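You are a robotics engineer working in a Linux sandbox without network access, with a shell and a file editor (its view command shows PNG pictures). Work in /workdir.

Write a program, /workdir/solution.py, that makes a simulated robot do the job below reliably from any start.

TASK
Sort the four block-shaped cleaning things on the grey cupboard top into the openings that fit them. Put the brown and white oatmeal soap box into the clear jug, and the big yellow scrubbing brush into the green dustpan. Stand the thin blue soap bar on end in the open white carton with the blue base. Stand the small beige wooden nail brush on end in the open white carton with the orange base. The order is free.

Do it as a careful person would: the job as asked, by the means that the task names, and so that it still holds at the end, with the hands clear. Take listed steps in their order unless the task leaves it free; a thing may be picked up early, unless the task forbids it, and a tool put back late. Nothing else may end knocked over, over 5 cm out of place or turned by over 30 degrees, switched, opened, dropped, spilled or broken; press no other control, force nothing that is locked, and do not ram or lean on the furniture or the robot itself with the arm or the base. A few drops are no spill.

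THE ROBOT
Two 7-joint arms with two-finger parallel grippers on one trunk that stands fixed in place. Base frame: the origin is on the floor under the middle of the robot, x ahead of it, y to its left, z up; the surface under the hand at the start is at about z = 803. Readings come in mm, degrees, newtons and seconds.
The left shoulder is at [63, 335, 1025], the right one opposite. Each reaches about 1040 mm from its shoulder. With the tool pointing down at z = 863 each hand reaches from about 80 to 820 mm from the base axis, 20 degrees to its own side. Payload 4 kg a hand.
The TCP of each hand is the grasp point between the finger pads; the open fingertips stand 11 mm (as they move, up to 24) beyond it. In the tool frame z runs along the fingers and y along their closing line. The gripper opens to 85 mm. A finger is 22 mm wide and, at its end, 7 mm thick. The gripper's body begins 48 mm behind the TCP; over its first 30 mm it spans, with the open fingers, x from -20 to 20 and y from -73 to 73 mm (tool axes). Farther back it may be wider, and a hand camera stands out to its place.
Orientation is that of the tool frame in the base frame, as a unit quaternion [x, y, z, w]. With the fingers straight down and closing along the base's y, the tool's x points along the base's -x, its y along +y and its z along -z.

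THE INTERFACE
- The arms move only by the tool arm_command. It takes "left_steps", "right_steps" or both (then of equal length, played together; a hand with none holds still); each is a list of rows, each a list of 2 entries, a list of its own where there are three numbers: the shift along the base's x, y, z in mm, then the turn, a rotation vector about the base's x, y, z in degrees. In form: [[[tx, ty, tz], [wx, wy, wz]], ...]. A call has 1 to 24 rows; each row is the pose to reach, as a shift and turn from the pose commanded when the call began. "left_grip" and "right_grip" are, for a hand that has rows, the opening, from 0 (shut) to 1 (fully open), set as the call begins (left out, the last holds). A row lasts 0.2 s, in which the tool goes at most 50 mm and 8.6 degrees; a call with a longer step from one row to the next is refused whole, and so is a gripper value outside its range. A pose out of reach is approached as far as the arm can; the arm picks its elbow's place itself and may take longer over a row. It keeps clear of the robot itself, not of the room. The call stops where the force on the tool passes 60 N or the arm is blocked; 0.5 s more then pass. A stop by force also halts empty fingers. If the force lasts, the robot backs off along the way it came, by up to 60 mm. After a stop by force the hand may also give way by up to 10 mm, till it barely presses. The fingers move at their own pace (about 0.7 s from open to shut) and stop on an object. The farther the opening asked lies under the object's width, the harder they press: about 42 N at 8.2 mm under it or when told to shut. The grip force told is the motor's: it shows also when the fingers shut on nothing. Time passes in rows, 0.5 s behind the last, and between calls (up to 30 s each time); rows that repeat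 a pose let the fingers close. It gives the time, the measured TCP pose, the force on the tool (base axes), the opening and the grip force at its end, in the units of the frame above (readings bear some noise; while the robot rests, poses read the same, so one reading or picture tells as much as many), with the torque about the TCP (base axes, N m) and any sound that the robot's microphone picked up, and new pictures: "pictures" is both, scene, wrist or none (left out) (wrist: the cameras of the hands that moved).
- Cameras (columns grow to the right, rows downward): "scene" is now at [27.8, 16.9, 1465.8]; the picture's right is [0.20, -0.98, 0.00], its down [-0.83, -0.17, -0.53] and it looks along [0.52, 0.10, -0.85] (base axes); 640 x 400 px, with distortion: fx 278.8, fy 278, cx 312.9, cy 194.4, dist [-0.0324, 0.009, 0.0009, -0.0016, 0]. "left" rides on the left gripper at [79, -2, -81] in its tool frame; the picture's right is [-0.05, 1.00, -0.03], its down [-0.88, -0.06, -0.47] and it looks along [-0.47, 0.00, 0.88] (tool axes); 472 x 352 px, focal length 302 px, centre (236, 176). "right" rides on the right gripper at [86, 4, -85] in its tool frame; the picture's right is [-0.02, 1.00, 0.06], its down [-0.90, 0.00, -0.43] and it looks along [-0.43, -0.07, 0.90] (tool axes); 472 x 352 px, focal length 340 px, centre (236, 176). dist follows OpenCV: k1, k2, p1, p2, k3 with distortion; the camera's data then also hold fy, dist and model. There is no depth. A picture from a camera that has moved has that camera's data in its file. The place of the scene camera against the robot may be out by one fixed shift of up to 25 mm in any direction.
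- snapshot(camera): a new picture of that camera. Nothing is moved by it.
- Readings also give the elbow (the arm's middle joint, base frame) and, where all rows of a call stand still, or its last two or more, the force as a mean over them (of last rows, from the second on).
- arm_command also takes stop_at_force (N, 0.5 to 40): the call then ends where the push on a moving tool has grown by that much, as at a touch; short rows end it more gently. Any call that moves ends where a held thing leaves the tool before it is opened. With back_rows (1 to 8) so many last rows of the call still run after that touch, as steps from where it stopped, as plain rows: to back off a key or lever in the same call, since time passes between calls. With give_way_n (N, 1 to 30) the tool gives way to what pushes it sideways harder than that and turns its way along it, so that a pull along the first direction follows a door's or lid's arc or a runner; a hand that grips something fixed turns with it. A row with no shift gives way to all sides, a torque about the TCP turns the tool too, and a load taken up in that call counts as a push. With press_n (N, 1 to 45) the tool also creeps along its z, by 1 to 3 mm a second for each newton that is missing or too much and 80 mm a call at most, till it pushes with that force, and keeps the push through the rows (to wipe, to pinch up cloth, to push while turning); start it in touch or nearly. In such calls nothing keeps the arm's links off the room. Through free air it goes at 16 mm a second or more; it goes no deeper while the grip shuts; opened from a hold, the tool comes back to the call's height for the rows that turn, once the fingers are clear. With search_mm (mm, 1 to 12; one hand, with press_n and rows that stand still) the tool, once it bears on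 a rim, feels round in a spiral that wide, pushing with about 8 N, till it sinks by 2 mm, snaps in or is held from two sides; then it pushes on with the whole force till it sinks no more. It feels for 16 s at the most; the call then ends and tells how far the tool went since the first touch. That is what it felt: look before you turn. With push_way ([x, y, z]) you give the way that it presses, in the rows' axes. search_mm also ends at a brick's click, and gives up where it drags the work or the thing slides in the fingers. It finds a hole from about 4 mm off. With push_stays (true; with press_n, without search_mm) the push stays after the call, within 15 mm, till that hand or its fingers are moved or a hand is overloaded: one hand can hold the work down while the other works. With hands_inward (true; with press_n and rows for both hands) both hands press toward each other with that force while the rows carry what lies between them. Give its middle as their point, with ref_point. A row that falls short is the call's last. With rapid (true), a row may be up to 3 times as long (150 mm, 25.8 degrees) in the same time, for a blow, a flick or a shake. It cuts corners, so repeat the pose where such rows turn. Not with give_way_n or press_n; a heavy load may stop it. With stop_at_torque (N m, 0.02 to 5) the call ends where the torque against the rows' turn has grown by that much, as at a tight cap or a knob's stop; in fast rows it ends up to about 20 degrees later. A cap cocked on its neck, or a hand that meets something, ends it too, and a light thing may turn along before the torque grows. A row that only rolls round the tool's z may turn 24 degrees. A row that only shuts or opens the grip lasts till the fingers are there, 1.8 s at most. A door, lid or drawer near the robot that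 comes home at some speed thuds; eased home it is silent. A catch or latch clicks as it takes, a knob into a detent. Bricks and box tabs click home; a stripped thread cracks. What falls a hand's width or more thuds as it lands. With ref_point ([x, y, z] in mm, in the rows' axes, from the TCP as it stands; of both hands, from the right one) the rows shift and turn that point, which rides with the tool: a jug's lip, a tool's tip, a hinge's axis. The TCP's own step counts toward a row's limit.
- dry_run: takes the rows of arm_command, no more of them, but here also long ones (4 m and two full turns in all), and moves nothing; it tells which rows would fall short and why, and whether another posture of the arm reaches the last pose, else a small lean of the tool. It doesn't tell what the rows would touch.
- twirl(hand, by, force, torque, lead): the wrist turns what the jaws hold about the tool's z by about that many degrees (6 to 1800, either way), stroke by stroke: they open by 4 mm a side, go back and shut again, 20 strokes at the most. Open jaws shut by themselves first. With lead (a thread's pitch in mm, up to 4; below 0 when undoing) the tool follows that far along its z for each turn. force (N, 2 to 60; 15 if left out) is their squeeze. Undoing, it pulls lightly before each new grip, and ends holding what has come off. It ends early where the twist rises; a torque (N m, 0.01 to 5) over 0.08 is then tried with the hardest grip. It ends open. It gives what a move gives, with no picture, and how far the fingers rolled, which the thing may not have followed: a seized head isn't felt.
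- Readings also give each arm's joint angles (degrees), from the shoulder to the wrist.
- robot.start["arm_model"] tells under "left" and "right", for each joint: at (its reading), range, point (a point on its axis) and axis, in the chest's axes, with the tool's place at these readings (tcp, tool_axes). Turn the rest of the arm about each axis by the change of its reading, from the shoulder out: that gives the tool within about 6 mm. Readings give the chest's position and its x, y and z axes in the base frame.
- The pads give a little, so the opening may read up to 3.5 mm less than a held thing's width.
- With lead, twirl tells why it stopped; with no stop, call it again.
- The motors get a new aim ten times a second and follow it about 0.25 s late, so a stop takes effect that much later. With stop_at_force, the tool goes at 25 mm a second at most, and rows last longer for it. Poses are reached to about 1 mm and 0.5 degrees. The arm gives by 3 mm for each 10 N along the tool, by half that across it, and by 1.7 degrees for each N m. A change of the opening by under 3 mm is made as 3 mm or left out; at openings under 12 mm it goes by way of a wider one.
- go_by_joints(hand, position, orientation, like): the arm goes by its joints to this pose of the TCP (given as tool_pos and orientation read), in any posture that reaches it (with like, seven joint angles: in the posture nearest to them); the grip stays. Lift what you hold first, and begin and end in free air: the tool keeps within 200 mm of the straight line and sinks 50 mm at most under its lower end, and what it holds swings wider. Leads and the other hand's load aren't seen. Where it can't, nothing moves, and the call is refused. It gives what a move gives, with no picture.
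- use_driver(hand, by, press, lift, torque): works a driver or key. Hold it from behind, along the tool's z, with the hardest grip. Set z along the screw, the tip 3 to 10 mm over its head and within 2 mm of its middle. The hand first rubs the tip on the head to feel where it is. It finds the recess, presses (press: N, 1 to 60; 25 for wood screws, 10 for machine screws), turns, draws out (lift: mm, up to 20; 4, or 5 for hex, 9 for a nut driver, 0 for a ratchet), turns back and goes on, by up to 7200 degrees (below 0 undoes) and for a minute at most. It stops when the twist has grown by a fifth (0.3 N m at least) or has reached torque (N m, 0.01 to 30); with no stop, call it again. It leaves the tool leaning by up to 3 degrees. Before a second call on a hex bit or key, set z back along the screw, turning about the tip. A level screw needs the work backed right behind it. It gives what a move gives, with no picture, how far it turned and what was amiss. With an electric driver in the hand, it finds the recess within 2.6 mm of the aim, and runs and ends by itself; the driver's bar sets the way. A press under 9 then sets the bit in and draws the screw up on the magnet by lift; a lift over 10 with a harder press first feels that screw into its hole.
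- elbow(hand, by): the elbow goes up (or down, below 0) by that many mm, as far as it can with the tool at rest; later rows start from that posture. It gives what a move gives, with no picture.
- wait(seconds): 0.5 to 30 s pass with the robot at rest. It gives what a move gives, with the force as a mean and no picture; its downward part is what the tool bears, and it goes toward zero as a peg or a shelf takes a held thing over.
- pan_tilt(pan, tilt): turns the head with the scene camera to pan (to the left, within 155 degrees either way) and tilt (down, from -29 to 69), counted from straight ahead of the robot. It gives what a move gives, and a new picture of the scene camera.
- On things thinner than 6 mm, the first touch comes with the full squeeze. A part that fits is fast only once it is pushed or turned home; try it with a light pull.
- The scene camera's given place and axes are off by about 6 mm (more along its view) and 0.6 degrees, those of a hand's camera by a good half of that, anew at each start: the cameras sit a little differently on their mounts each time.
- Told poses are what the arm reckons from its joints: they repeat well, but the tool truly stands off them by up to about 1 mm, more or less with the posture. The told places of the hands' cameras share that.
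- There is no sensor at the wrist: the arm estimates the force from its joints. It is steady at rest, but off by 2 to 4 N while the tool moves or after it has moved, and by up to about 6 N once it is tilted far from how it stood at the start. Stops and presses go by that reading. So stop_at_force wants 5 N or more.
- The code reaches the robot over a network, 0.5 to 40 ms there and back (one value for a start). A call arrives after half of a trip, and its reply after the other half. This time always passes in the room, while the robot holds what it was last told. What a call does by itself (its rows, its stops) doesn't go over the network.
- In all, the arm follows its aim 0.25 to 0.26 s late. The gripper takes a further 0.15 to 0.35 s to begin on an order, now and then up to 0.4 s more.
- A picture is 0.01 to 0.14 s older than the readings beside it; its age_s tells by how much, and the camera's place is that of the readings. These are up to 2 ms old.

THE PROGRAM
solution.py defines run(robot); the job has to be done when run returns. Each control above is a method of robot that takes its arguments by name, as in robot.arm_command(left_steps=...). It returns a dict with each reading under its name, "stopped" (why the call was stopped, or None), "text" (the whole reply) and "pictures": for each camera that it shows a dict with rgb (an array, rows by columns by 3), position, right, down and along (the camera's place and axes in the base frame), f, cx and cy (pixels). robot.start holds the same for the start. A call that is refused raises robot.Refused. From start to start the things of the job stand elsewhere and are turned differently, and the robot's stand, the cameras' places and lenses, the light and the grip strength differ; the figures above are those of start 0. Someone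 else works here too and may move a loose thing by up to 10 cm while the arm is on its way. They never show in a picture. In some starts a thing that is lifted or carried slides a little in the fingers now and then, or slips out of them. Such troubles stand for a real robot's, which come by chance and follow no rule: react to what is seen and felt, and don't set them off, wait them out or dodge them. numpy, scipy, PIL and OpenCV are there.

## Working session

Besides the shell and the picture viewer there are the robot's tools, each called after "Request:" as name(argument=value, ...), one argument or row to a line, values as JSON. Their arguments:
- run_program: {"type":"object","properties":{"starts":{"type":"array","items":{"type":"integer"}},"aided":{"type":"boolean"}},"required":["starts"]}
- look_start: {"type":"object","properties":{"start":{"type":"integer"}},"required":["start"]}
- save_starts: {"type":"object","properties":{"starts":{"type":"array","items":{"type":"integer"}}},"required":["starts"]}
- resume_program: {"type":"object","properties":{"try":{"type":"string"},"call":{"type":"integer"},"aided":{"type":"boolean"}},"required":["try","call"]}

Start 0 reads:
t: 0.0
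left_tool_pos: [343.8, 152.1, 1215.7]
left_orientation: [0.0, 1.0, 0.0, -0.001]
left_contact_force: [0.0, 0.0, 0.0]
left_moment: [0.0, 0.0, 0.0]
left_grip_width: 85.1
left_finger_force: 0.0
left_joint angles: [30.6, 4.4, -1.5, 70.7, 0.1, 105.0, 148.0]
left_elbow: [90.0, 318.0, 1444.0]
right_tool_pos: [366.5, -84.7, 1139.9]
right_orientation: [-0.001, 1.0, 0.0, 0.001]
right_contact_force: [0.0, 0.0, 0.0]
right_moment: [0.0, 0.0, 0.0]
right_grip_width: 85.1
right_finger_force: 0.0
right_joint angles: [38.6, 10.7, 0.0, 77.2, 0.1, 92.0, 141.6]
right_elbow: [125.0, -285.0, 1437.9]
chest position: [0.0, -0.0, 1024.7]
chest axes: [[1.0, 0.0002, 0.0], [-0.0002, 1.0, 0.0], [0.0, 0.0, 1.0]]
head pan, tilt: [11.4, 57.9]
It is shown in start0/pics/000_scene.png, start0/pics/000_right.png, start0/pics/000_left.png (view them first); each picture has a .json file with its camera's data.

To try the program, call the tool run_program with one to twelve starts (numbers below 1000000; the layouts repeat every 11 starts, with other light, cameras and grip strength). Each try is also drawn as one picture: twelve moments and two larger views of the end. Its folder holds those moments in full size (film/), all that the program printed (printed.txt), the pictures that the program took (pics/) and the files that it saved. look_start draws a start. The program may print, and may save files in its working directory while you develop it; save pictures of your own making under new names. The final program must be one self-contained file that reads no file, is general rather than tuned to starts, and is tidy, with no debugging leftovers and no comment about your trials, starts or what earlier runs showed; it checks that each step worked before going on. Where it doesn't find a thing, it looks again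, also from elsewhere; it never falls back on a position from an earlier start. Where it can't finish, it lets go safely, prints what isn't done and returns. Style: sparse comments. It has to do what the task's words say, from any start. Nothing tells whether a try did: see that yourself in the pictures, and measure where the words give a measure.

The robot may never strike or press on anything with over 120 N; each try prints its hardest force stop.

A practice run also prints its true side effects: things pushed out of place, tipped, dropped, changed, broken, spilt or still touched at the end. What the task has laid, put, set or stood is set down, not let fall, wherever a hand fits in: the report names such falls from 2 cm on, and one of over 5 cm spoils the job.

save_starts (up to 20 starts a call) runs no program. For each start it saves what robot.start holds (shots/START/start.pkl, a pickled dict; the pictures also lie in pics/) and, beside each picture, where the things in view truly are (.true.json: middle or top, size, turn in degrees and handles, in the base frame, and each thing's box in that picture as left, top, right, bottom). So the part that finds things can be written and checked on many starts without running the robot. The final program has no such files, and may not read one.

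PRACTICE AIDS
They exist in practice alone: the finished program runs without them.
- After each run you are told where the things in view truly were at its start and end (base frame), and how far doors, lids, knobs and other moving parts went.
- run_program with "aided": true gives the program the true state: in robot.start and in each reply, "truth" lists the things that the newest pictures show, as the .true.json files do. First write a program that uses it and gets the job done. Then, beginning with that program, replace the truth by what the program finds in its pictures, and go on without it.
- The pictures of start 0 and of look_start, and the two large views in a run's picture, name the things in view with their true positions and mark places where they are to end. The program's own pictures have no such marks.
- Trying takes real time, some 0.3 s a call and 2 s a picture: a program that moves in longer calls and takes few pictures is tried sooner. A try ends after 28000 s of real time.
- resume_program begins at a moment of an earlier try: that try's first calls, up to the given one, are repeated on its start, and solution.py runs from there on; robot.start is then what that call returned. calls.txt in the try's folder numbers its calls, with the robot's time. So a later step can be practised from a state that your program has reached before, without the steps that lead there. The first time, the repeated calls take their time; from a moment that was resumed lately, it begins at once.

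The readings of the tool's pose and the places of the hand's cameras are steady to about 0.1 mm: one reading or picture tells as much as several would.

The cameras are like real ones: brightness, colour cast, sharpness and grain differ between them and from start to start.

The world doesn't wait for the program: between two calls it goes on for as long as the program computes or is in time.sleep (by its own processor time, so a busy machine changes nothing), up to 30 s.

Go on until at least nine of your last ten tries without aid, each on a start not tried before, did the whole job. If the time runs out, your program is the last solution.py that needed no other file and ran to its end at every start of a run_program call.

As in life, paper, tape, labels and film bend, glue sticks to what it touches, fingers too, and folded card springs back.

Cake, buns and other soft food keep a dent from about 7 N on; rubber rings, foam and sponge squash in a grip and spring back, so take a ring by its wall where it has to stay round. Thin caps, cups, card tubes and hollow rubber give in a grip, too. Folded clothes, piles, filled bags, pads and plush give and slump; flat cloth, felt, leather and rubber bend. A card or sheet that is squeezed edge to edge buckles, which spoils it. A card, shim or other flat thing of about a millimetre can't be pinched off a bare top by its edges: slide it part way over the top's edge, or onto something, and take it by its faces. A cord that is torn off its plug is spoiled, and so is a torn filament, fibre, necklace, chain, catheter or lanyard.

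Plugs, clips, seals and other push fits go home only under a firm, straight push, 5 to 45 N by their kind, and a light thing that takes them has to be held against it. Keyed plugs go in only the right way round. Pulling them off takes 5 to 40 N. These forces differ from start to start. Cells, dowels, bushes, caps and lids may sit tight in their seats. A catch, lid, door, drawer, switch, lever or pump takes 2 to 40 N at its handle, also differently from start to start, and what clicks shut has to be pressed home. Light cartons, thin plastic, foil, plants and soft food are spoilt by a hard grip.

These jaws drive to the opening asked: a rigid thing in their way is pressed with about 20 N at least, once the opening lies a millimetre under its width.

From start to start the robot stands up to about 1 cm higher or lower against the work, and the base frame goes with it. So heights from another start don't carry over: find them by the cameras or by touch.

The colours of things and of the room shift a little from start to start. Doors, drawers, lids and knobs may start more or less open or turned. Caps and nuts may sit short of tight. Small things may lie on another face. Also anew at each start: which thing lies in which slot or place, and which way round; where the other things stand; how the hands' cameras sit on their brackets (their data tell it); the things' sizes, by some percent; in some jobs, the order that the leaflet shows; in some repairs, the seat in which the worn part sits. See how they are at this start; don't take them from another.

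```bash
cd /workdir; ls -laR . | head -50; cat start0/pics/*.json
```

```text
.:
total 16
drwxr-xr-x  4 agent agent 4096 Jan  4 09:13 .
drwxr-xr-x 22 root  root  4096 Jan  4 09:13 ..
drwxr-xr-x  2 agent agent 4096 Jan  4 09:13 pics
drwxr-xr-x  3 agent agent 4096 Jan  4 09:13 start0

./pics:
total 8
drwxr-xr-x 2 agent agent 4096 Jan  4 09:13 .
drwxr-xr-x 4 agent agent 4096 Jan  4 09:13 ..

./start0:
total 12
drwxr-xr-x 3 agent agent 4096 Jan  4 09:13 .
drwxr-xr-x 4 agent agent 4096 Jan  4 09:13 ..
drwxr-xr-x 2 agent agent 4096 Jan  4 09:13 pics

./start0/pics:
total 856
drwxr-xr-x 2 agent agent   4096 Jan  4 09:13 .
drwxr-xr-x 3 agent agent   4096 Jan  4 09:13 ..
-rw-r--r-- 1 agent agent    197 Jan  1  1970 000_left.json
-rw-r--r-- 1 agent agent 258909 Jan  1  1970 000_left.png
-rw-r--r-- 1 agent agent    196 Jan  1  1970 000_right.json
-rw-r--r-- 1 agent agent 217722 Jan  1  1970 000_right.png
-rw-r--r-- 1 agent agent    271 Jan  1  1970 000_scene.json
-rw-r--r-- 1 agent agent 372584 Jan  1  1970 000_scene.png
{"position": [265.4, 150.8, 1297.2], "right": [0.0524, 0.9983, 0.0263], "down": [0.8804, -0.0586, 0.4707], "along": [0.4715, -0.0015, -0.8819], "f": 301.6, "cx": 236.0, "cy": 176.0, "age_s": 0.043}{"position": [280.5, -80.6, 1223.9], "right": [0.0214, 0.998, -0.0601], "down": [0.9023, 0.0066, 0.4309], "along": [0.4304, -0.0634, -0.9004], "f": 339.9, "cx": 236.0, "cy": 176.0, "age_s": 0.044}{"position": [27.8, 16.9, 1465.8], "right": [0.1972, -0.9804, 0.0], "down": [-0.8302, -0.167, -0.5319], "along": [0.5215, 0.1049, -0.8468], "f": 278.8, "cx": 312.9, "cy": 194.4, "fy": 278.0, "dist": [-0.0324, 0.009, 0.0009, -0.0016, 0], "model": "radial", "age_s": 0.032}
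```

View /workdir/start0/pics/000_scene.png

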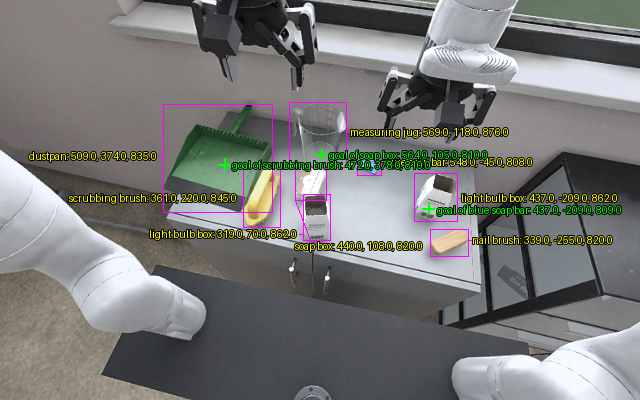

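View /workdir/start0/pics/000_right.png

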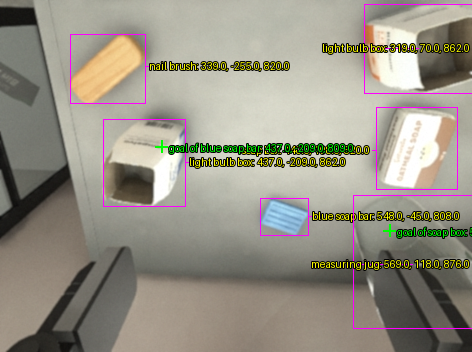

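View /workdir/start0/pics/000_left.png

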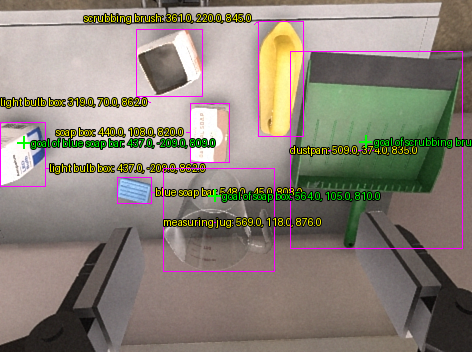

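Request:
save_starts(
  starts=[0,1,2,3,4,5,6,7,8,9,10,11,12,13,14,15,16,17,18,19],
)

```text
shots/0: start.pkl, pics/000_scene.true.json, pics/000_right.true.json, pics/000_left.true.json
shots/1: start.pkl, pics/000_scene.true.json, pics/000_right.true.json, pics/000_left.true.json
shots/2: start.pkl, pics/000_scene.true.json, pics/000_right.true.json, pics/000_left.true.json
shots/3: start.pkl, pics/000_scene.true.json, pics/000_right.true.json, pics/000_left.true.json
shots/4: start.pkl, pics/000_scene.true.json, pics/000_right.true.json, pics/000_left.true.json
shots/5: start.pkl, pics/000_scene.true.json, pics/000_right.true.json, pics/000_left.true.json
shots/6: start.pkl, pics/000_scene.true.json, pics/000_right.true.json, pics/000_left.true.json
shots/7: start.pkl, pics/000_scene.true.json, pics/000_right.true.json, pics/000_left.true.json
shots/8: start.pkl, pics/000_scene.true.json, pics/000_right.true.json, pics/000_left.true.json
shots/9: start.pkl, pics/000_scene.true.json, pics/000_right.true.json, pics/000_left.true.json
shots/10: start.pkl, pics/000_scene.true.json, pics/000_right.true.json, pics/000_left.true.json
shots/11: start.pkl, pics/000_scene.true.json, pics/000_right.true.json, pics/000_left.true.json
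shots/12: start.pkl, pics/000_scene.true.json, pics/000_right.true.json, pics/000_left.true.json
shots/13: start.pkl, pics/000_scene.true.json, pics/000_right.true.json, pics/000_left.true.json
shots/14: start.pkl, pics/000_scene.true.json, pics/000_right.true.json, pics/000_left.true.json
shots/15: start.pkl, pics/000_scene.true.json, pics/000_right.true.json, pics/000_left.true.json
shots/16: start.pkl, pics/000_scene.true.json, pics/000_right.true.json, pics/000_left.true.json
shots/17: start.pkl, pics/000_scene.true.json, pics/000_right.true.json, pics/000_left.true.json
shots/18: start.pkl, pics/000_scene.true.json, pics/000_right.true.json, pics/000_left.true.json
shots/19: start.pkl, pics/000_scene.true.json, pics/000_right.true.json, pics/000_left.true.json
```

```bash
cd /workdir; ls -R shots | head -40; cat shots/0/pics/*scene.true.json; nproc; free -g; python -V; pip list 2>/dev/null
```

```text
shots:
0
1
10
11
12
13
14
15
16
17
18
19
2
3
4
5
6
7
8
9

shots/0:
pics
start.pkl

shots/0/pics:
000_left.json
000_left.png
000_left.true.json
000_right.json
000_right.png
000_right.true.json
000_scene.json
000_scene.png
000_scene.true.json

shots/1:
pics
start.pkl
{"time_s": 0.0, "things": [{"name": "blue soap bar", "centre": [548.0, -45.0, 808.0], "size": [58.0, 43.0, 9.0], "yaw": -111.0, "tilt": 0, "foot_top_z": [803.0, 812.0], "box": [357, 157, 381, 175]}, {"name": "light bulb box", "centre": [437.0, -209.0, 862.0], "size": [62.0, 62.0, 118.0], "yaw": -10.0, "tilt": 0, "foot_top_z": [803.0, 921.0], "box": [414, 173, 457, 221]}, {"name": "nail brush", "centre": [339.0, -255.0, 820.0], "size": [95.0, 36.0, 34.0], "yaw": 125.0, "tilt": 0, "foot_top_z": [803.0, 837.0], "box": [430, 229, 468, 256]}, {"name": "light bulb box", "centre": [319.0, 70.0, 862.0], "size": [62.0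, 62.0, 118.0], "yaw": 16.0, "tilt": 0, "foot_top_z": [803.0, 921.0], "box": [303, 194, 330, 240]}, {"name": "soap box", "centre": [440.0, 108.0, 820.0], "size": [92.0, 62.0, 34.0], "yaw": 172.0, "tilt": 0, "foot_top_z": [803.0, 837.0], "box": [295, 166, 326, 200]}, {"name": "measuring jug", "centre": [569.0, 118.0, 876.0], "size": [173.0, 120.0, 145.0], "yaw": 69.0, "tilt": 0, "foot_top_z": [803.0, 948.0], "handles": [[597.0, 194.0, 883.0]], "box": [289, 102, 346, 167]}, {"name": "scrubbing brush", "centre": [361.0, 220.0, 845.0], "size": [163.0, 63.0, 84.0], "yaw": 175.0, "tilt": 0, "foot_top_z": [803.0, 887.0], "handles": [[371.0, 219.0, 878.0]], "box": [243, 168, 280, 227]}, {"name": "dustpan", "centre": [509.0, 374.0, 835.0], "size": [343.0, 245.0, 64.0], "yaw": 173.0, "tilt": 0, "foot_top_z": [803.0, 867.0], "handles": [[627.0, 360.0, 852.0]], "box": [163, 104, 272, 212]}]}2
               total        used        free      shared  buff/cache   available
Mem:               3           0           3           0           0           3
Swap:              0           0           0
Python 3.13.15
```

```bash
cd /workdir; cat > t1.py <<'E'
import json,pickle,numpy as np
for s in range(20):
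    seen={}
    for c in ['scene','left','right']:
        d=json.load(open(f'shots/{s}/pics/000_{c}.true.json'))
        for t in d['things']:
            seen[(t['name'],tuple(t['centre']))]=t
    st=pickle.load(open(f'shots/{s}/start.pkl','rb'))
    print('---',s,st['left_tool_pos'],st['right_tool_pos'],st['head pan, tilt'])
    for k in sorted(seen):
        t=seen[k];print('  ',t['name'],t['centre'],t['size'],t['yaw'],t['tilt'],t['foot_top_z'],t.get('handles',''))
st=pickle.load(open(f'shots/0/start.pkl','rb'))
for k,v in st.items():
    if k!='pictures':print(k,v)
print({c:{k:v for k,v in p.items() if k!='rgb'} for c,p in st['pictures'].items()})
E
python t1.py; python -c "
import cv2,scipy,numpy;print(cv2.__version__,scipy.__version__,numpy.__version__)"; ls $(python -c "import site;print(site.getsitepackages()[0])"); which gcc g++ cc
```

```text
--- 0 [343.8, 152.1, 1215.7] [366.5, -84.7, 1139.9] [11.4, 57.9]
   blue soap bar [548.0, -45.0, 808.0] [58.0, 43.0, 9.0] -111.0 0 [803.0, 812.0] 
   dustpan [509.0, 374.0, 835.0] [343.0, 245.0, 64.0] 173.0 0 [803.0, 867.0] [[627.0, 360.0, 852.0]]
   light bulb box [319.0, 70.0, 862.0] [62.0, 62.0, 118.0] 16.0 0 [803.0, 921.0] 
   light bulb box [437.0, -209.0, 862.0] [62.0, 62.0, 118.0] -10.0 0 [803.0, 921.0] 
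   measuring jug [569.0, 118.0, 876.0] [173.0, 120.0, 145.0] 69.0 0 [803.0, 948.0] [[597.0, 194.0, 883.0]]
   nail brush [339.0, -255.0, 820.0] [95.0, 36.0, 34.0] 125.0 0 [803.0, 837.0] 
   scrubbing brush [361.0, 220.0, 845.0] [163.0, 63.0, 84.0] 175.0 0 [803.0, 887.0] [[371.0, 219.0, 878.0]]
   soap box [440.0, 108.0, 820.0] [92.0, 62.0, 34.0] 172.0 0 [803.0, 837.0] 
--- 1 [443.5, 122.6, 1128.0] [330.2, -179.1, 1188.7] [15.1, 57.8]
   blue soap bar [334.0, -57.0, 796.0] [58.0, 43.0, 9.0] 30.0 0 [791.0, 800.0] 
   dustpan [505.0, 312.0, 823.0] [343.0, 245.0, 64.0] 176.0 0 [791.0, 855.0] [[623.0, 303.0, 840.0]]
   light bulb box [339.0, -191.0, 850.0] [62.0, 62.0, 118.0] -89.0 0 [791.0, 909.0] 
   light bulb box [642.0, -205.0, 850.0] [62.0, 62.0, 118.0] 13.0 0 [791.0, 909.0] 
   measuring jug [510.0, 51.0, 864.0] [173.0, 120.0, 145.0] -171.0 0 [791.0, 936.0] [[431.0, 39.0, 871.0]]
   nail brush [528.0, -186.0, 808.0] [95.0, 36.0, 34.0] 123.0 0 [791.0, 825.0] 
   scrubbing brush [358.0, 62.0, 833.0] [163.0, 63.0, 84.0] 116.0 0 [791.0, 875.0] [[362.0, 54.0, 866.0]]
   soap box [506.0, -72.0, 808.0] [92.0, 62.0, 34.0] 94.0 0 [791.0, 825.0] 
--- 2 [365.6, 87.3, 1139.5] [275.7, -606.1, 1183.0] [10.7, 62.6]
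   blue soap bar [613.0, -241.0, 808.0] [58.0, 43.0, 9.0] -19.0 0 [804.0, 813.0] 
   dustpan [520.0, 278.0, 835.0] [343.0, 245.0, 64.0] 168.0 0 [804.0, 867.0] [[636.0, 253.0, 853.0]]
   light bulb box [337.0, -268.0, 863.0] [62.0, 62.0, 118.0] 2.0 0 [804.0, 922.0] 
   light bulb box [379.0, -30.0, 863.0] [62.0, 62.0, 118.0] 97.0 0 [804.0, 922.0] 
   measuring jug [570.0, -11.0, 876.0] [173.0, 120.0, 145.0] 154.0 0 [804.0, 949.0] [[498.0, 24.0, 883.0]]
   nail brush [426.0, -271.0, 821.0] [95.0, 36.0, 34.0] -50.0 0 [804.0, 838.0] 
   scrubbing brush [366.0, 141.0, 846.0] [163.0, 63.0, 84.0] 175.0 0 [804.0, 888.0] [[375.0, 140.0, 879.0]]
   soap box [399.0, -150.0, 821.0] [92.0, 62.0, 34.0] -77.0 0 [804.0, 838.0] 
--- 3 [418.7, 189.6, 1142.2] [432.7, -155.9, 1142.0] [14.8, 50.4]
   blue soap bar [530.0, -299.0, 810.0] [58.0, 43.0, 9.0] -111.0 0 [806.0, 815.0] 
   dustpan [516.0, 344.0, 838.0] [343.0, 245.0, 64.0] -176.0 0 [806.0, 869.0] [[634.0, 352.0, 855.0]]
   light bulb box [576.0, -148.0, 865.0] [62.0, 62.0, 118.0] 63.0 0 [806.0, 924.0] 
   light bulb box [615.0, -64.0, 865.0] [62.0, 62.0, 118.0] -37.0 0 [806.0, 924.0] 
   measuring jug [582.0, 93.0, 878.0] [173.0, 120.0, 145.0] 109.0 0 [806.0, 951.0] [[556.0, 169.0, 886.0]]
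   nail brush [439.0, -214.0, 823.0] [95.0, 36.0, 34.0] -87.0 0 [806.0, 840.0] 
   scrubbing brush [381.0, 174.0, 848.0] [163.0, 63.0, 84.0] -172.0 0 [806.0, 890.0] [[390.0, 175.0, 881.0]]
   soap box [356.0, 18.0, 823.0] [92.0, 62.0, 34.0] 162.0 0 [806.0, 840.0] 
--- 4 [366.4, 85.2, 1141.2] [342.4, -155.4, 1222.6] [9.8, 58.4]
   blue soap bar [630.0, -335.0, 810.0] [58.0, 43.0, 9.0] 34.0 0 [805.0, 814.0] 
   dustpan [536.0, 288.0, 837.0] [343.0, 245.0, 64.0] -180.0 0 [805.0, 869.0] [[655.0, 289.0, 854.0]]
   light bulb box [366.0, -267.0, 864.0] [62.0, 62.0, 118.0] -89.0 0 [805.0, 923.0] 
   light bulb box [497.0, -122.0, 864.0] [62.0, 62.0, 118.0] -33.0 0 [805.0, 923.0] 
   measuring jug [580.0, 50.0, 878.0] [173.0, 120.0, 145.0] 82.0 0 [805.0, 950.0] [[592.0, 129.0, 885.0]]
   nail brush [353.0, -30.0, 822.0] [95.0, 36.0, 34.0] -90.0 0 [805.0, 839.0] 
   scrubbing brush [394.0, 127.0, 847.0] [163.0, 63.0, 84.0] -169.0 0 [805.0, 889.0] [[403.0, 129.0, 880.0]]
   soap box [458.0, -8.0, 822.0] [92.0, 62.0, 34.0] 93.0 0 [805.0, 839.0] 
--- 5 [356.2, 122.8, 1218.3] [330.6, -179.1, 1201.7] [14.8, 50.5]
   blue soap bar [413.0, -257.0, 805.0] [58.0, 43.0, 9.0] -128.0 0 [801.0, 810.0] 
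   dustpan [476.0, 289.0, 832.0] [343.0, 245.0, 64.0] -176.0 0 [801.0, 864.0] [[594.0, 298.0, 850.0]]
   light bulb box [486.0, -173.0, 860.0] [62.0, 62.0, 118.0] -158.0 0 [801.0, 919.0] 
   light bulb box [621.0, -215.0, 860.0] [62.0, 62.0, 118.0] 6.0 0 [801.0, 919.0] 
   measuring jug [577.0, 64.0, 873.0] [173.0, 120.0, 145.0] 90.0 0 [801.0, 946.0] [[577.0, 145.0, 880.0]]
   nail brush [350.0, 14.0, 818.0] [95.0, 36.0, 34.0] 70.0 0 [801.0, 835.0] 
   scrubbing brush [354.0, 108.0, 843.0] [163.0, 63.0, 84.0] -169.0 0 [801.0, 885.0] [[363.0, 110.0, 876.0]]
   soap box [451.0, -9.0, 818.0] [92.0, 62.0, 34.0] 37.0 0 [801.0, 835.0] 
--- 6 [417.8, 192.3, 1155.3] [423.1, -179.5, 1134.6] [14.7, 46.3]
   blue soap bar [541.0, -139.0, 803.0] [58.0, 43.0, 9.0] -61.0 0 [798.0, 807.0] 
   dustpan [518.0, 311.0, 830.0] [343.0, 245.0, 64.0] 176.0 0 [798.0, 862.0] [[636.0, 304.0, 847.0]]
   light bulb box [398.0, -68.0, 857.0] [62.0, 62.0, 118.0] -5.0 0 [798.0, 916.0] 
   light bulb box [660.0, -155.0, 857.0] [62.0, 62.0, 118.0] 57.0 0 [798.0, 916.0] 
   measuring jug [607.0, -3.0, 871.0] [173.0, 120.0, 145.0] 7.0 0 [798.0, 943.0] [[686.0, 7.0, 878.0]]
   nail brush [399.0, -242.0, 815.0] [95.0, 36.0, 34.0] -112.0 0 [798.0, 832.0] 
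   scrubbing brush [402.0, 155.0, 840.0] [163.0, 63.0, 84.0] -170.0 0 [798.0, 882.0] [[411.0, 157.0, 873.0]]
   soap box [450.0, 60.0, 815.0] [92.0, 62.0, 34.0] 66.0 0 [798.0, 832.0] 
--- 7 [364.8, 94.2, 1172.2] [393.9, -236.7, 1140.0] [3.0, 64.1]
   blue soap bar [350.0, -143.0, 808.0] [58.0, 43.0, 9.0] 166.0 0 [804.0, 813.0] 
   dustpan [450.0, 246.0, 836.0] [343.0, 245.0, 64.0] 172.0 0 [804.0, 867.0] [[568.0, 230.0, 853.0]]
   light bulb box [427.0, -320.0, 863.0] [62.0, 62.0, 118.0] -76.0 0 [804.0, 922.0] 
   light bulb box [564.0, -197.0, 863.0] [62.0, 62.0, 118.0] 177.0 0 [804.0, 922.0] 
   measuring jug [554.0, 27.0, 876.0] [173.0, 120.0, 145.0] 72.0 0 [804.0, 949.0] [[578.0, 104.0, 884.0]]
   nail brush [282.0, -237.0, 821.0] [95.0, 36.0, 34.0] -84.0 0 [804.0, 838.0] 
   scrubbing brush [311.0, 4.0, 846.0] [163.0, 63.0, 84.0] 89.0 0 [804.0, 888.0] [[311.0, -5.0, 879.0]]
   soap box [425.0, -48.0, 821.0] [92.0, 62.0, 34.0] 59.0 0 [804.0, 838.0] 
--- 8 [332.7, 175.5, 1195.4] [434.1, -151.4, 1132.8] [25.4, 53.3]
   blue soap bar [408.0, -201.0, 801.0] [58.0, 43.0, 9.0] -151.0 0 [796.0, 805.0] 
   dustpan [492.0, 417.0, 828.0] [343.0, 245.0, 64.0] -168.0 0 [797.0, 860.0] [[608.0, 441.0, 846.0]]
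   light bulb box [509.0, -21.0, 855.0] [62.0, 62.0, 118.0] -66.0 0 [796.0, 914.0] 
   light bulb box [638.0, -149.0, 855.0] [62.0, 62.0, 118.0] 55.0 0 [796.0, 914.0] 
   measuring jug [573.0, 137.0, 869.0] [173.0, 120.0, 145.0] 26.0 0 [796.0, 941.0] [[646.0, 172.0, 876.0]]
   nail brush [673.0, -56.0, 813.0] [95.0, 36.0, 34.0] 123.0 0 [796.0, 830.0] 
   scrubbing brush [383.0, 236.0, 838.0] [163.0, 63.0, 84.0] 179.0 0 [796.0, 880.0] [[392.0, 236.0, 871.0]]
   soap box [381.0, -28.0, 813.0] [92.0, 62.0, 34.0] -31.0 0 [796.0, 830.0] 
--- 9 [457.4, 46.8, 1207.3] [324.4, -190.7, 1225.6] [16.7, 58.6]
   blue soap bar [374.0, -271.0, 809.0] [58.0, 43.0, 9.0] 58.0 0 [805.0, 814.0] 
   dustpan [468.0, 284.0, 836.0] [343.0, 245.0, 64.0] 17.0 0 [805.0, 868.0] [[354.0, 250.0, 854.0]]
   light bulb box [631.0, -230.0, 864.0] [62.0, 62.0, 118.0] 103.0 0 [805.0, 923.0] 
   light bulb box [637.0, -327.0, 864.0] [62.0, 62.0, 118.0] 121.0 0 [805.0, 923.0] 
   measuring jug [626.0, -52.0, 877.0] [173.0, 120.0, 145.0] 108.0 0 [805.0, 950.0] [[601.0, 25.0, 884.0]]
   nail brush [512.0, -229.0, 822.0] [95.0, 36.0, 34.0] 121.0 0 [805.0, 839.0] 
   scrubbing brush [413.0, 51.0, 847.0] [163.0, 63.0, 84.0] 178.0 0 [805.0, 889.0] [[422.0, 51.0, 880.0]]
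   soap box [428.0, -91.0, 822.0] [92.0, 62.0, 34.0] -138.0 0 [805.0, 839.0] 
--- 10 [362.7, 102.4, 1156.3] [341.4, -158.1, 1175.6] [-2.9, 49.5]
   blue soap bar [498.0, -265.0, 798.0] [58.0, 43.0, 9.0] 4.0 0 [793.0, 802.0] 
   dustpan [562.0, 279.0, 825.0] [343.0, 245.0, 64.0] 166.0 0 [793.0, 857.0] [[677.0, 251.0, 842.0]]
   light bulb box [378.0, -169.0, 852.0] [62.0, 62.0, 118.0] -88.0 0 [793.0, 911.0] 
   light bulb box [506.0, -174.0, 852.0] [62.0, 62.0, 118.0] 80.0 0 [793.0, 911.0] 
   measuring jug [650.0, 59.0, 866.0] [173.0, 120.0, 145.0] 74.0 0 [793.0, 938.0] [[672.0, 136.0, 873.0]]
   nail brush [500.0, -80.0, 810.0] [95.0, 36.0, 34.0] 152.0 0 [793.0, 827.0] 
   scrubbing brush [423.0, 132.0, 835.0] [163.0, 63.0, 84.0] -172.0 0 [793.0, 877.0] [[432.0, 133.0, 868.0]]
   soap box [456.0, 52.0, 810.0] [92.0, 62.0, 34.0] 11.0 0 [793.0, 827.0] 
--- 11 [416.5, 194.6, 1139.5] [353.8, -127.0, 1200.6] [14.2, 50.2]
   blue soap bar [548.0, -45.0, 808.0] [58.0, 43.0, 9.0] -111.0 0 [803.0, 812.0] 
   dustpan [509.0, 374.0, 835.0] [343.0, 245.0, 64.0] 173.0 0 [803.0, 867.0] [[627.0, 360.0, 852.0]]
   light bulb box [319.0, 70.0, 862.0] [62.0, 62.0, 118.0] 16.0 0 [803.0, 921.0] 
   light bulb box [437.0, -209.0, 862.0] [62.0, 62.0, 118.0] -10.0 0 [803.0, 921.0] 
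   measuring jug [569.0, 118.0, 876.0] [173.0, 120.0, 145.0] 69.0 0 [803.0, 948.0] [[597.0, 194.0, 883.0]]
   nail brush [339.0, -255.0, 820.0] [95.0, 36.0, 34.0] 125.0 0 [803.0, 837.0] 
   scrubbing brush [361.0, 220.0, 845.0] [163.0, 63.0, 84.0] 175.0 0 [803.0, 887.0] [[371.0, 219.0, 878.0]]
   soap box [440.0, 108.0, 820.0] [92.0, 62.0, 34.0] 172.0 0 [803.0, 837.0] 
--- 12 [364.2, 92.8, 1150.0] [386.9, -248.5, 1174.1] [0.4, 56.8]
   blue soap bar [334.0, -57.0, 796.0] [58.0, 43.0, 9.0] 30.0 0 [791.0, 800.0] 
   dustpan [505.0, 312.0, 823.0] [343.0, 245.0, 64.0] 176.0 0 [791.0, 855.0] [[623.0, 303.0, 840.0]]
   light bulb box [339.0, -191.0, 850.0] [62.0, 62.0, 118.0] -89.0 0 [791.0, 909.0] 
   light bulb box [642.0, -205.0, 850.0] [62.0, 62.0, 118.0] 13.0 0 [791.0, 909.0] 
   measuring jug [510.0, 51.0, 864.0] [173.0, 120.0, 145.0] -171.0 0 [791.0, 936.0] [[431.0, 39.0, 871.0]]
   nail brush [528.0, -186.0, 808.0] [95.0, 36.0, 34.0] 123.0 0 [791.0, 825.0] 
   scrubbing brush [358.0, 62.0, 833.0] [163.0, 63.0, 84.0] 116.0 0 [791.0, 875.0] [[362.0, 54.0, 866.0]]
   soap box [506.0, -72.0, 808.0] [92.0, 62.0, 34.0] 94.0 0 [791.0, 825.0] 
--- 13 [371.8, 58.9, 1139.8] [311.5, -211.0, 1230.3] [1.7, 60.6]
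   blue soap bar [613.0, -241.0, 808.0] [58.0, 43.0, 9.0] -19.0 0 [804.0, 813.0] 
   dustpan [520.0, 278.0, 835.0] [343.0, 245.0, 64.0] 168.0 0 [804.0, 867.0] [[636.0, 253.0, 853.0]]
   light bulb box [337.0, -268.0, 863.0] [62.0, 62.0, 118.0] 2.0 0 [804.0, 922.0] 
   light bulb box [379.0, -30.0, 863.0] [62.0, 62.0, 118.0] 97.0 0 [804.0, 922.0] 
   measuring jug [570.0, -11.0, 876.0] [173.0, 120.0, 145.0] 154.0 0 [804.0, 949.0] [[498.0, 24.0, 883.0]]
   nail brush [426.0, -271.0, 821.0] [95.0, 36.0, 34.0] -50.0 0 [804.0, 838.0] 
   scrubbing brush [366.0, 141.0, 846.0] [163.0, 63.0, 84.0] 175.0 0 [804.0, 888.0] [[375.0, 140.0, 879.0]]
   soap box [399.0, -150.0, 821.0] [92.0, 62.0, 34.0] -77.0 0 [804.0, 838.0] 
--- 14 [422.6, 181.6, 1141.7] [426.0, -173.9, 1141.7] [1.8, 60.7]
   blue soap bar [530.0, -299.0, 810.0] [58.0, 43.0, 9.0] -111.0 0 [806.0, 815.0] 
   dustpan [516.0, 344.0, 838.0] [343.0, 245.0, 64.0] -176.0 0 [806.0, 869.0] [[634.0, 352.0, 855.0]]
   light bulb box [576.0, -148.0, 865.0] [62.0, 62.0, 118.0] 63.0 0 [806.0, 924.0] 
   light bulb box [615.0, -64.0, 865.0] [62.0, 62.0, 118.0] -37.0 0 [806.0, 924.0] 
   measuring jug [582.0, 93.0, 878.0] [173.0, 120.0, 145.0] 109.0 0 [806.0, 951.0] [[556.0, 169.0, 886.0]]
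   nail brush [439.0, -214.0, 823.0] [95.0, 36.0, 34.0] -87.0 0 [806.0, 840.0] 
   scrubbing brush [381.0, 174.0, 848.0] [163.0, 63.0, 84.0] -172.0 0 [806.0, 890.0] [[390.0, 175.0, 881.0]]
   soap box [356.0, 18.0, 823.0] [92.0, 62.0, 34.0] 162.0 0 [806.0, 840.0] 
--- 15 [365.4, 89.9, 1141.2] [333.3, -174.9, 1176.8] [10.7, 54.9]
   blue soap bar [630.0, -335.0, 810.0] [58.0, 43.0, 9.0] 34.0 0 [805.0, 814.0] 
   dustpan [536.0, 288.0, 837.0] [343.0, 245.0, 64.0] -180.0 0 [805.0, 869.0] [[655.0, 289.0, 854.0]]
   light bulb box [366.0, -267.0, 864.0] [62.0, 62.0, 118.0] -89.0 0 [805.0, 923.0] 
   light bulb box [497.0, -122.0, 864.0] [62.0, 62.0, 118.0] -33.0 0 [805.0, 923.0] 
   measuring jug [580.0, 50.0, 878.0] [173.0, 120.0, 145.0] 82.0 0 [805.0, 950.0] [[592.0, 129.0, 885.0]]
   nail brush [353.0, -30.0, 822.0] [95.0, 36.0, 34.0] -90.0 0 [805.0, 839.0] 
   scrubbing brush [394.0, 127.0, 847.0] [163.0, 63.0, 84.0] -169.0 0 [805.0, 889.0] [[403.0, 129.0, 880.0]]
   soap box [458.0, -8.0, 822.0] [92.0, 62.0, 34.0] 93.0 0 [805.0, 839.0] 
--- 16 [361.9, 103.3, 1201.6] [334.7, -170.7, 1187.2] [18.6, 61.0]
   blue soap bar [413.0, -257.0, 805.0] [58.0, 43.0, 9.0] -128.0 0 [801.0, 810.0] 
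   dustpan [476.0, 289.0, 832.0] [343.0, 245.0, 64.0] -176.0 0 [801.0, 864.0] [[594.0, 298.0, 850.0]]
   light bulb box [486.0, -173.0, 860.0] [62.0, 62.0, 118.0] -158.0 0 [801.0, 919.0] 
   light bulb box [621.0, -215.0, 860.0] [62.0, 62.0, 118.0] 6.0 0 [801.0, 919.0] 
   measuring jug [577.0, 64.0, 873.0] [173.0, 120.0, 145.0] 90.0 0 [801.0, 946.0] [[577.0, 145.0, 880.0]]
   nail brush [350.0, 14.0, 818.0] [95.0, 36.0, 34.0] 70.0 0 [801.0, 835.0] 
   scrubbing brush [354.0, 108.0, 843.0] [163.0, 63.0, 84.0] -169.0 0 [801.0, 885.0] [[363.0, 110.0, 876.0]]
   soap box [451.0, -9.0, 818.0] [92.0, 62.0, 34.0] 37.0 0 [801.0, 835.0] 
--- 17 [340.5, 160.0, 1184.8] [413.3, -202.6, 1134.8] [11.8, 49.7]
   blue soap bar [541.0, -139.0, 803.0] [58.0, 43.0, 9.0] -61.0 0 [798.0, 807.0] 
   dustpan [518.0, 311.0, 830.0] [343.0, 245.0, 64.0] 176.0 0 [798.0, 862.0] [[636.0, 304.0, 847.0]]
   light bulb box [398.0, -68.0, 857.0] [62.0, 62.0, 118.0] -5.0 0 [798.0, 916.0] 
   light bulb box [660.0, -155.0, 857.0] [62.0, 62.0, 118.0] 57.0 0 [798.0, 916.0] 
   measuring jug [607.0, -3.0, 871.0] [173.0, 120.0, 145.0] 7.0 0 [798.0, 943.0] [[686.0, 7.0, 878.0]]
   nail brush [399.0, -242.0, 815.0] [95.0, 36.0, 34.0] -112.0 0 [798.0, 832.0] 
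   scrubbing brush [402.0, 155.0, 840.0] [163.0, 63.0, 84.0] -170.0 0 [798.0, 882.0] [[411.0, 157.0, 873.0]]
   soap box [450.0, 60.0, 815.0] [92.0, 62.0, 34.0] 66.0 0 [798.0, 832.0] 
--- 18 [368.0, 77.9, 1166.1] [301.3, -225.4, 1249.7] [2.0, 56.2]
   blue soap bar [350.0, -143.0, 808.0] [58.0, 43.0, 9.0] 166.0 0 [804.0, 813.0] 
   dustpan [450.0, 246.0, 836.0] [343.0, 245.0, 64.0] 172.0 0 [804.0, 867.0] [[568.0, 230.0, 853.0]]
   light bulb box [427.0, -321.0, 863.0] [62.0, 62.0, 118.0] -77.0 0 [804.0, 922.0] 
   light bulb box [564.0, -197.0, 863.0] [62.0, 62.0, 118.0] 177.0 0 [804.0, 922.0] 
   measuring jug [554.0, 27.0, 876.0] [173.0, 120.0, 145.0] 72.0 0 [804.0, 949.0] [[578.0, 103.0, 884.0]]
   nail brush [282.0, -238.0, 821.0] [95.0, 36.0, 34.0] -84.0 0 [804.0, 838.0] 
   scrubbing brush [311.0, 4.0, 846.0] [163.0, 63.0, 84.0] 89.0 0 [804.0, 888.0] [[311.0, -5.0, 879.0]]
   soap box [425.0, -48.0, 821.0] [92.0, 62.0, 34.0] 59.0 0 [804.0, 838.0] 
--- 19 [316.9, 202.4, 1243.3] [444.9, -117.0, 1132.9] [24.8, 60.5]
   blue soap bar [408.0, -201.0, 801.0] [58.0, 43.0, 9.0] -151.0 0 [796.0, 805.0] 
   dustpan [492.0, 417.0, 828.0] [343.0, 245.0, 64.0] -168.0 0 [797.0, 860.0] [[608.0, 441.0, 846.0]]
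   light bulb box [509.0, -21.0, 855.0] [62.0, 62.0, 118.0] -66.0 0 [796.0, 914.0] 
   light bulb box [638.0, -149.0, 855.0] [62.0, 62.0, 118.0] 55.0 0 [796.0, 914.0] 
   measuring jug [573.0, 137.0, 869.0] [173.0, 120.0, 145.0] 26.0 0 [796.0, 941.0] [[646.0, 172.0, 876.0]]
   nail brush [673.0, -56.0, 813.0] [95.0, 36.0, 34.0] 123.0 0 [796.0, 830.0] 
   scrubbing brush [383.0, 236.0, 838.0] [163.0, 63.0, 84.0] 179.0 0 [796.0, 880.0] [[392.0, 236.0, 871.0]]
   soap box [381.0, -28.0, 813.0] [92.0, 62.0, 34.0] -31.0 0 [796.0, 830.0] 
stopped None
text t: 0.0
left_tool_pos: [343.8, 152.1, 1215.7]
left_orientation: [0.0, 1.0, 0.0, -0.001]
left_contact_force: [0.0, 0.0, 0.0]
left_moment: [0.0, 0.0, 0.0]
left_grip_width: 85.1
left_finger_force: 0.0
left_joint angles: [30.6, 4.4, -1.5, 70.7, 0.1, 105.0, 148.0]
left_elbow: [90.0, 318.0, 1444.0]
right_tool_pos: [366.5, -84.7, 1139.9]
right_orientation: [-0.001, 1.0, 0.0, 0.001]
right_contact_force: [0.0, 0.0, 0.0]
right_moment: [0.0, 0.0, 0.0]
right_grip_width: 85.1
right_finger_force: 0.0
right_joint angles: [38.6, 10.7, 0.0, 77.2, 0.1, 92.0, 141.6]
right_elbow: [125.0, -285.0, 1437.9]
chest position: [0.0, -0.0, 1024.7]
chest axes: [[1.0, 0.0002, 0.0], [-0.0002, 1.0, 0.0], [0.0, 0.0, 1.0]]
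head pan, tilt: [11.4, 57.9]
t 0.0
left_tool_pos [343.8, 152.1, 1215.7]
left_orientation [0.0, 1.0, 0.0, -0.001]
left_contact_force [0.0, 0.0, 0.0]
left_moment [0.0, 0.0, 0.0]
left_grip_width 85.1
left_finger_force 0.0
left_joint angles [30.6, 4.4, -1.5, 70.7, 0.1, 105.0, 148.0]
left_elbow [90.0, 318.0, 1444.0]
right_tool_pos [366.5, -84.7, 1139.9]
right_orientation [-0.001, 1.0, 0.0, 0.001]
right_contact_force [0.0, 0.0, 0.0]
right_moment [0.0, 0.0, 0.0]
right_grip_width 85.1
right_finger_force 0.0
right_joint angles [38.6, 10.7, 0.0, 77.2, 0.1, 92.0, 141.6]
right_elbow [125.0, -285.0, 1437.9]
chest position [0.0, -0.0, 1024.7]
chest axes [[1.0, 0.0002, 0.0], [-0.0002, 1.0, 0.0], [0.0, 0.0, 1.0]]
head pan, tilt [11.4, 57.9]
arm_model {'left': {'at': [30.57, 4.37, -1.46, 70.74, 0.11, 104.99, 148.02], 'range': [[-175.0, 175.0], [-126.0, 126.0], [-175.0, 175.0], [2.0, 145.0], [-175.0, 175.0], [-117.0, 117.0], [-175.0, 175.0]], 'point': [[60.0, 330.0, -128.4], [62.7, 334.6, 0.0], [79.8, 332.0, 209.8], [90.2, 318.4, 419.6], [257.6, 206.3, 473.1], [344.4, 151.9, 500.4], [344.0, 151.9, 332.9]], 'axis': [[0.0, 0.0, -1.0], [0.5086, 0.861, 0.0], [0.0655, -0.0387, 0.9971], [0.5303, 0.8478, -0.0019], [0.8196, -0.512, 0.257], [0.5299, 0.8481, -0.0001], [-0.0014, 0.0008, -1.0]], 'slides': [False, False, False, False, False, False, False], 'tcp': [343.8, 152.0, 190.9], 'tool_axes': [[-1.0, 0.0002, 0.0014], [0.0002, 1.0, 0.0008], [-0.0014, 0.0008, -1.0]]}, 'right': {'at': [38.56, 10.72, 0.04, 77.24, 0.06, 92.0, 141.58], 'range': [[-175.0, 175.0], [-126.0, 126.0], [-175.0, 175.0], [2.0, 145.0], [-175.0, 175.0], [-117.0, 117.0], [-175.0, 175.0]], 'point': [[60.0, -330.0, -128.4], [63.4, -334.2, 0.0], [97.9, -314.8, 206.7], [124.5, -285.4, 413.4], [283.5, -150.7, 420.8], [366.2, -84.6, 424.6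], [366.4, -84.6, 257.2]], 'axis': [[0.0, 0.0, 1.0], [-0.6234, 0.7819, 0.0], [-0.1454, -0.1159, -0.9826], [-0.6229, 0.7823, -0.0001], [-0.7818, -0.6225, -0.0357], [-0.6228, 0.7824, -0.0013], [-0.0013, 0.0005, 1.0]], 'slides': [False, False, False, False, False, False, False], 'tcp': [366.6, -84.6, 115.1], 'tool_axes': [[-1.0, -0.0018, -0.0013], [-0.0018, 1.0, -0.0005], [0.0013, -0.0005, -1.0]]}}
{'scene': {'position': array([  27.8,   16.9, 1465.8]), 'right': array([ 0.1972, -0.9804,  0.    ]), 'down': array([-0.8302, -0.167 , -0.5319]), 'along': array([ 0.5215,  0.1049, -0.8468]), 'f': 278.8, 'cx': 312.9, 'cy': 194.4, 'fy': 278.0, 'dist': array([-0.0324,  0.009 ,  0.0009, -0.0016,  0.    ]), 'model': 'radial', 'age_s': 0.032}, 'right': {'position': array([ 280.5,  -80.6, 1223.9]), 'right': array([ 0.0214,  0.998 , -0.0601]), 'down': array([0.9023, 0.0066, 0.4309]), 'along': array([ 0.4304, -0.0634, -0.9004]), 'f': 339.9, 'cx': 236.0, 'cy': 176.0, 'age_s': 0.044}, 'left': {'position': array([ 265.4,  150.8, 1297.2]), 'right': array([0.0524, 0.9983, 0.0263]), 'down': array([ 0.8804, -0.0586,  0.4707]), 'along': array([ 0.4715, -0.0015, -0.8819]), 'f': 301.6, 'cx': 236.0, 'cy': 176.0, 'age_s': 0.043}}
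4.12.0 1.16.1 2.3.5
OpenGL
PIL
__pycache__
absl
absl_py-2.2.2.dist-info
etils
etils-1.12.0.dist-info
fsspec
fsspec-2024.12.0.dist-info
glfw
glfw-2.10.0.dist-info
importlib_resources
importlib_resources-6.4.4.dist-info
mujoco
mujoco-3.10.0.dist-info
mujoco.libs
numpy
numpy-2.3.5.dist-info
numpy.libs
pillow-12.3.0.dist-info
pillow.libs
pyopengl-3.1.10.dist-info
scipy
scipy-1.16.1.dist-info
scipy.libs
typing_extensions-4.15.0.dist-info
typing_extensions.py
zipp
zipp-3.21.0.dist-infowhich: no gcc in (/usr/local/sbin:/usr/local/bin:/usr/sbin:/usr/bin:/sbin:/bin)
which: no g++ in (/usr/local/sbin:/usr/local/bin:/usr/sbin:/usr/bin:/sbin:/bin)
which: no cc in (/usr/local/sbin:/usr/local/bin:/usr/sbin:/usr/bin:/sbin:/bin)
```

```bash
cd /workdir; mkdir -p v; cat > t2.py <<'E'
import cv2,numpy as np
for name,ss in [('a',range(0,6)),('b',range(6,12))]:
    ims=[cv2.imread(f'shots/{s}/pics/000_scene.png') for s in ss]
    cv2.imwrite(f'v/scene_{name}.png',np.vstack([np.hstack(ims[i:i+2]) for i in (0,2,4)]))
for name,ss in [('a',range(0,6)),('b',range(6,12))]:
    ims=[cv2.imread(f'shots/{s}/pics/000_{c}.png') for s in ss for c in ('right','left')]
    cv2.imwrite(f'v/wr_{name}.png',np.vstack([np.hstack(ims[i:i+4]) for i in (0,4,8)]))
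E
python t2.py
```

```text
(no output)
```

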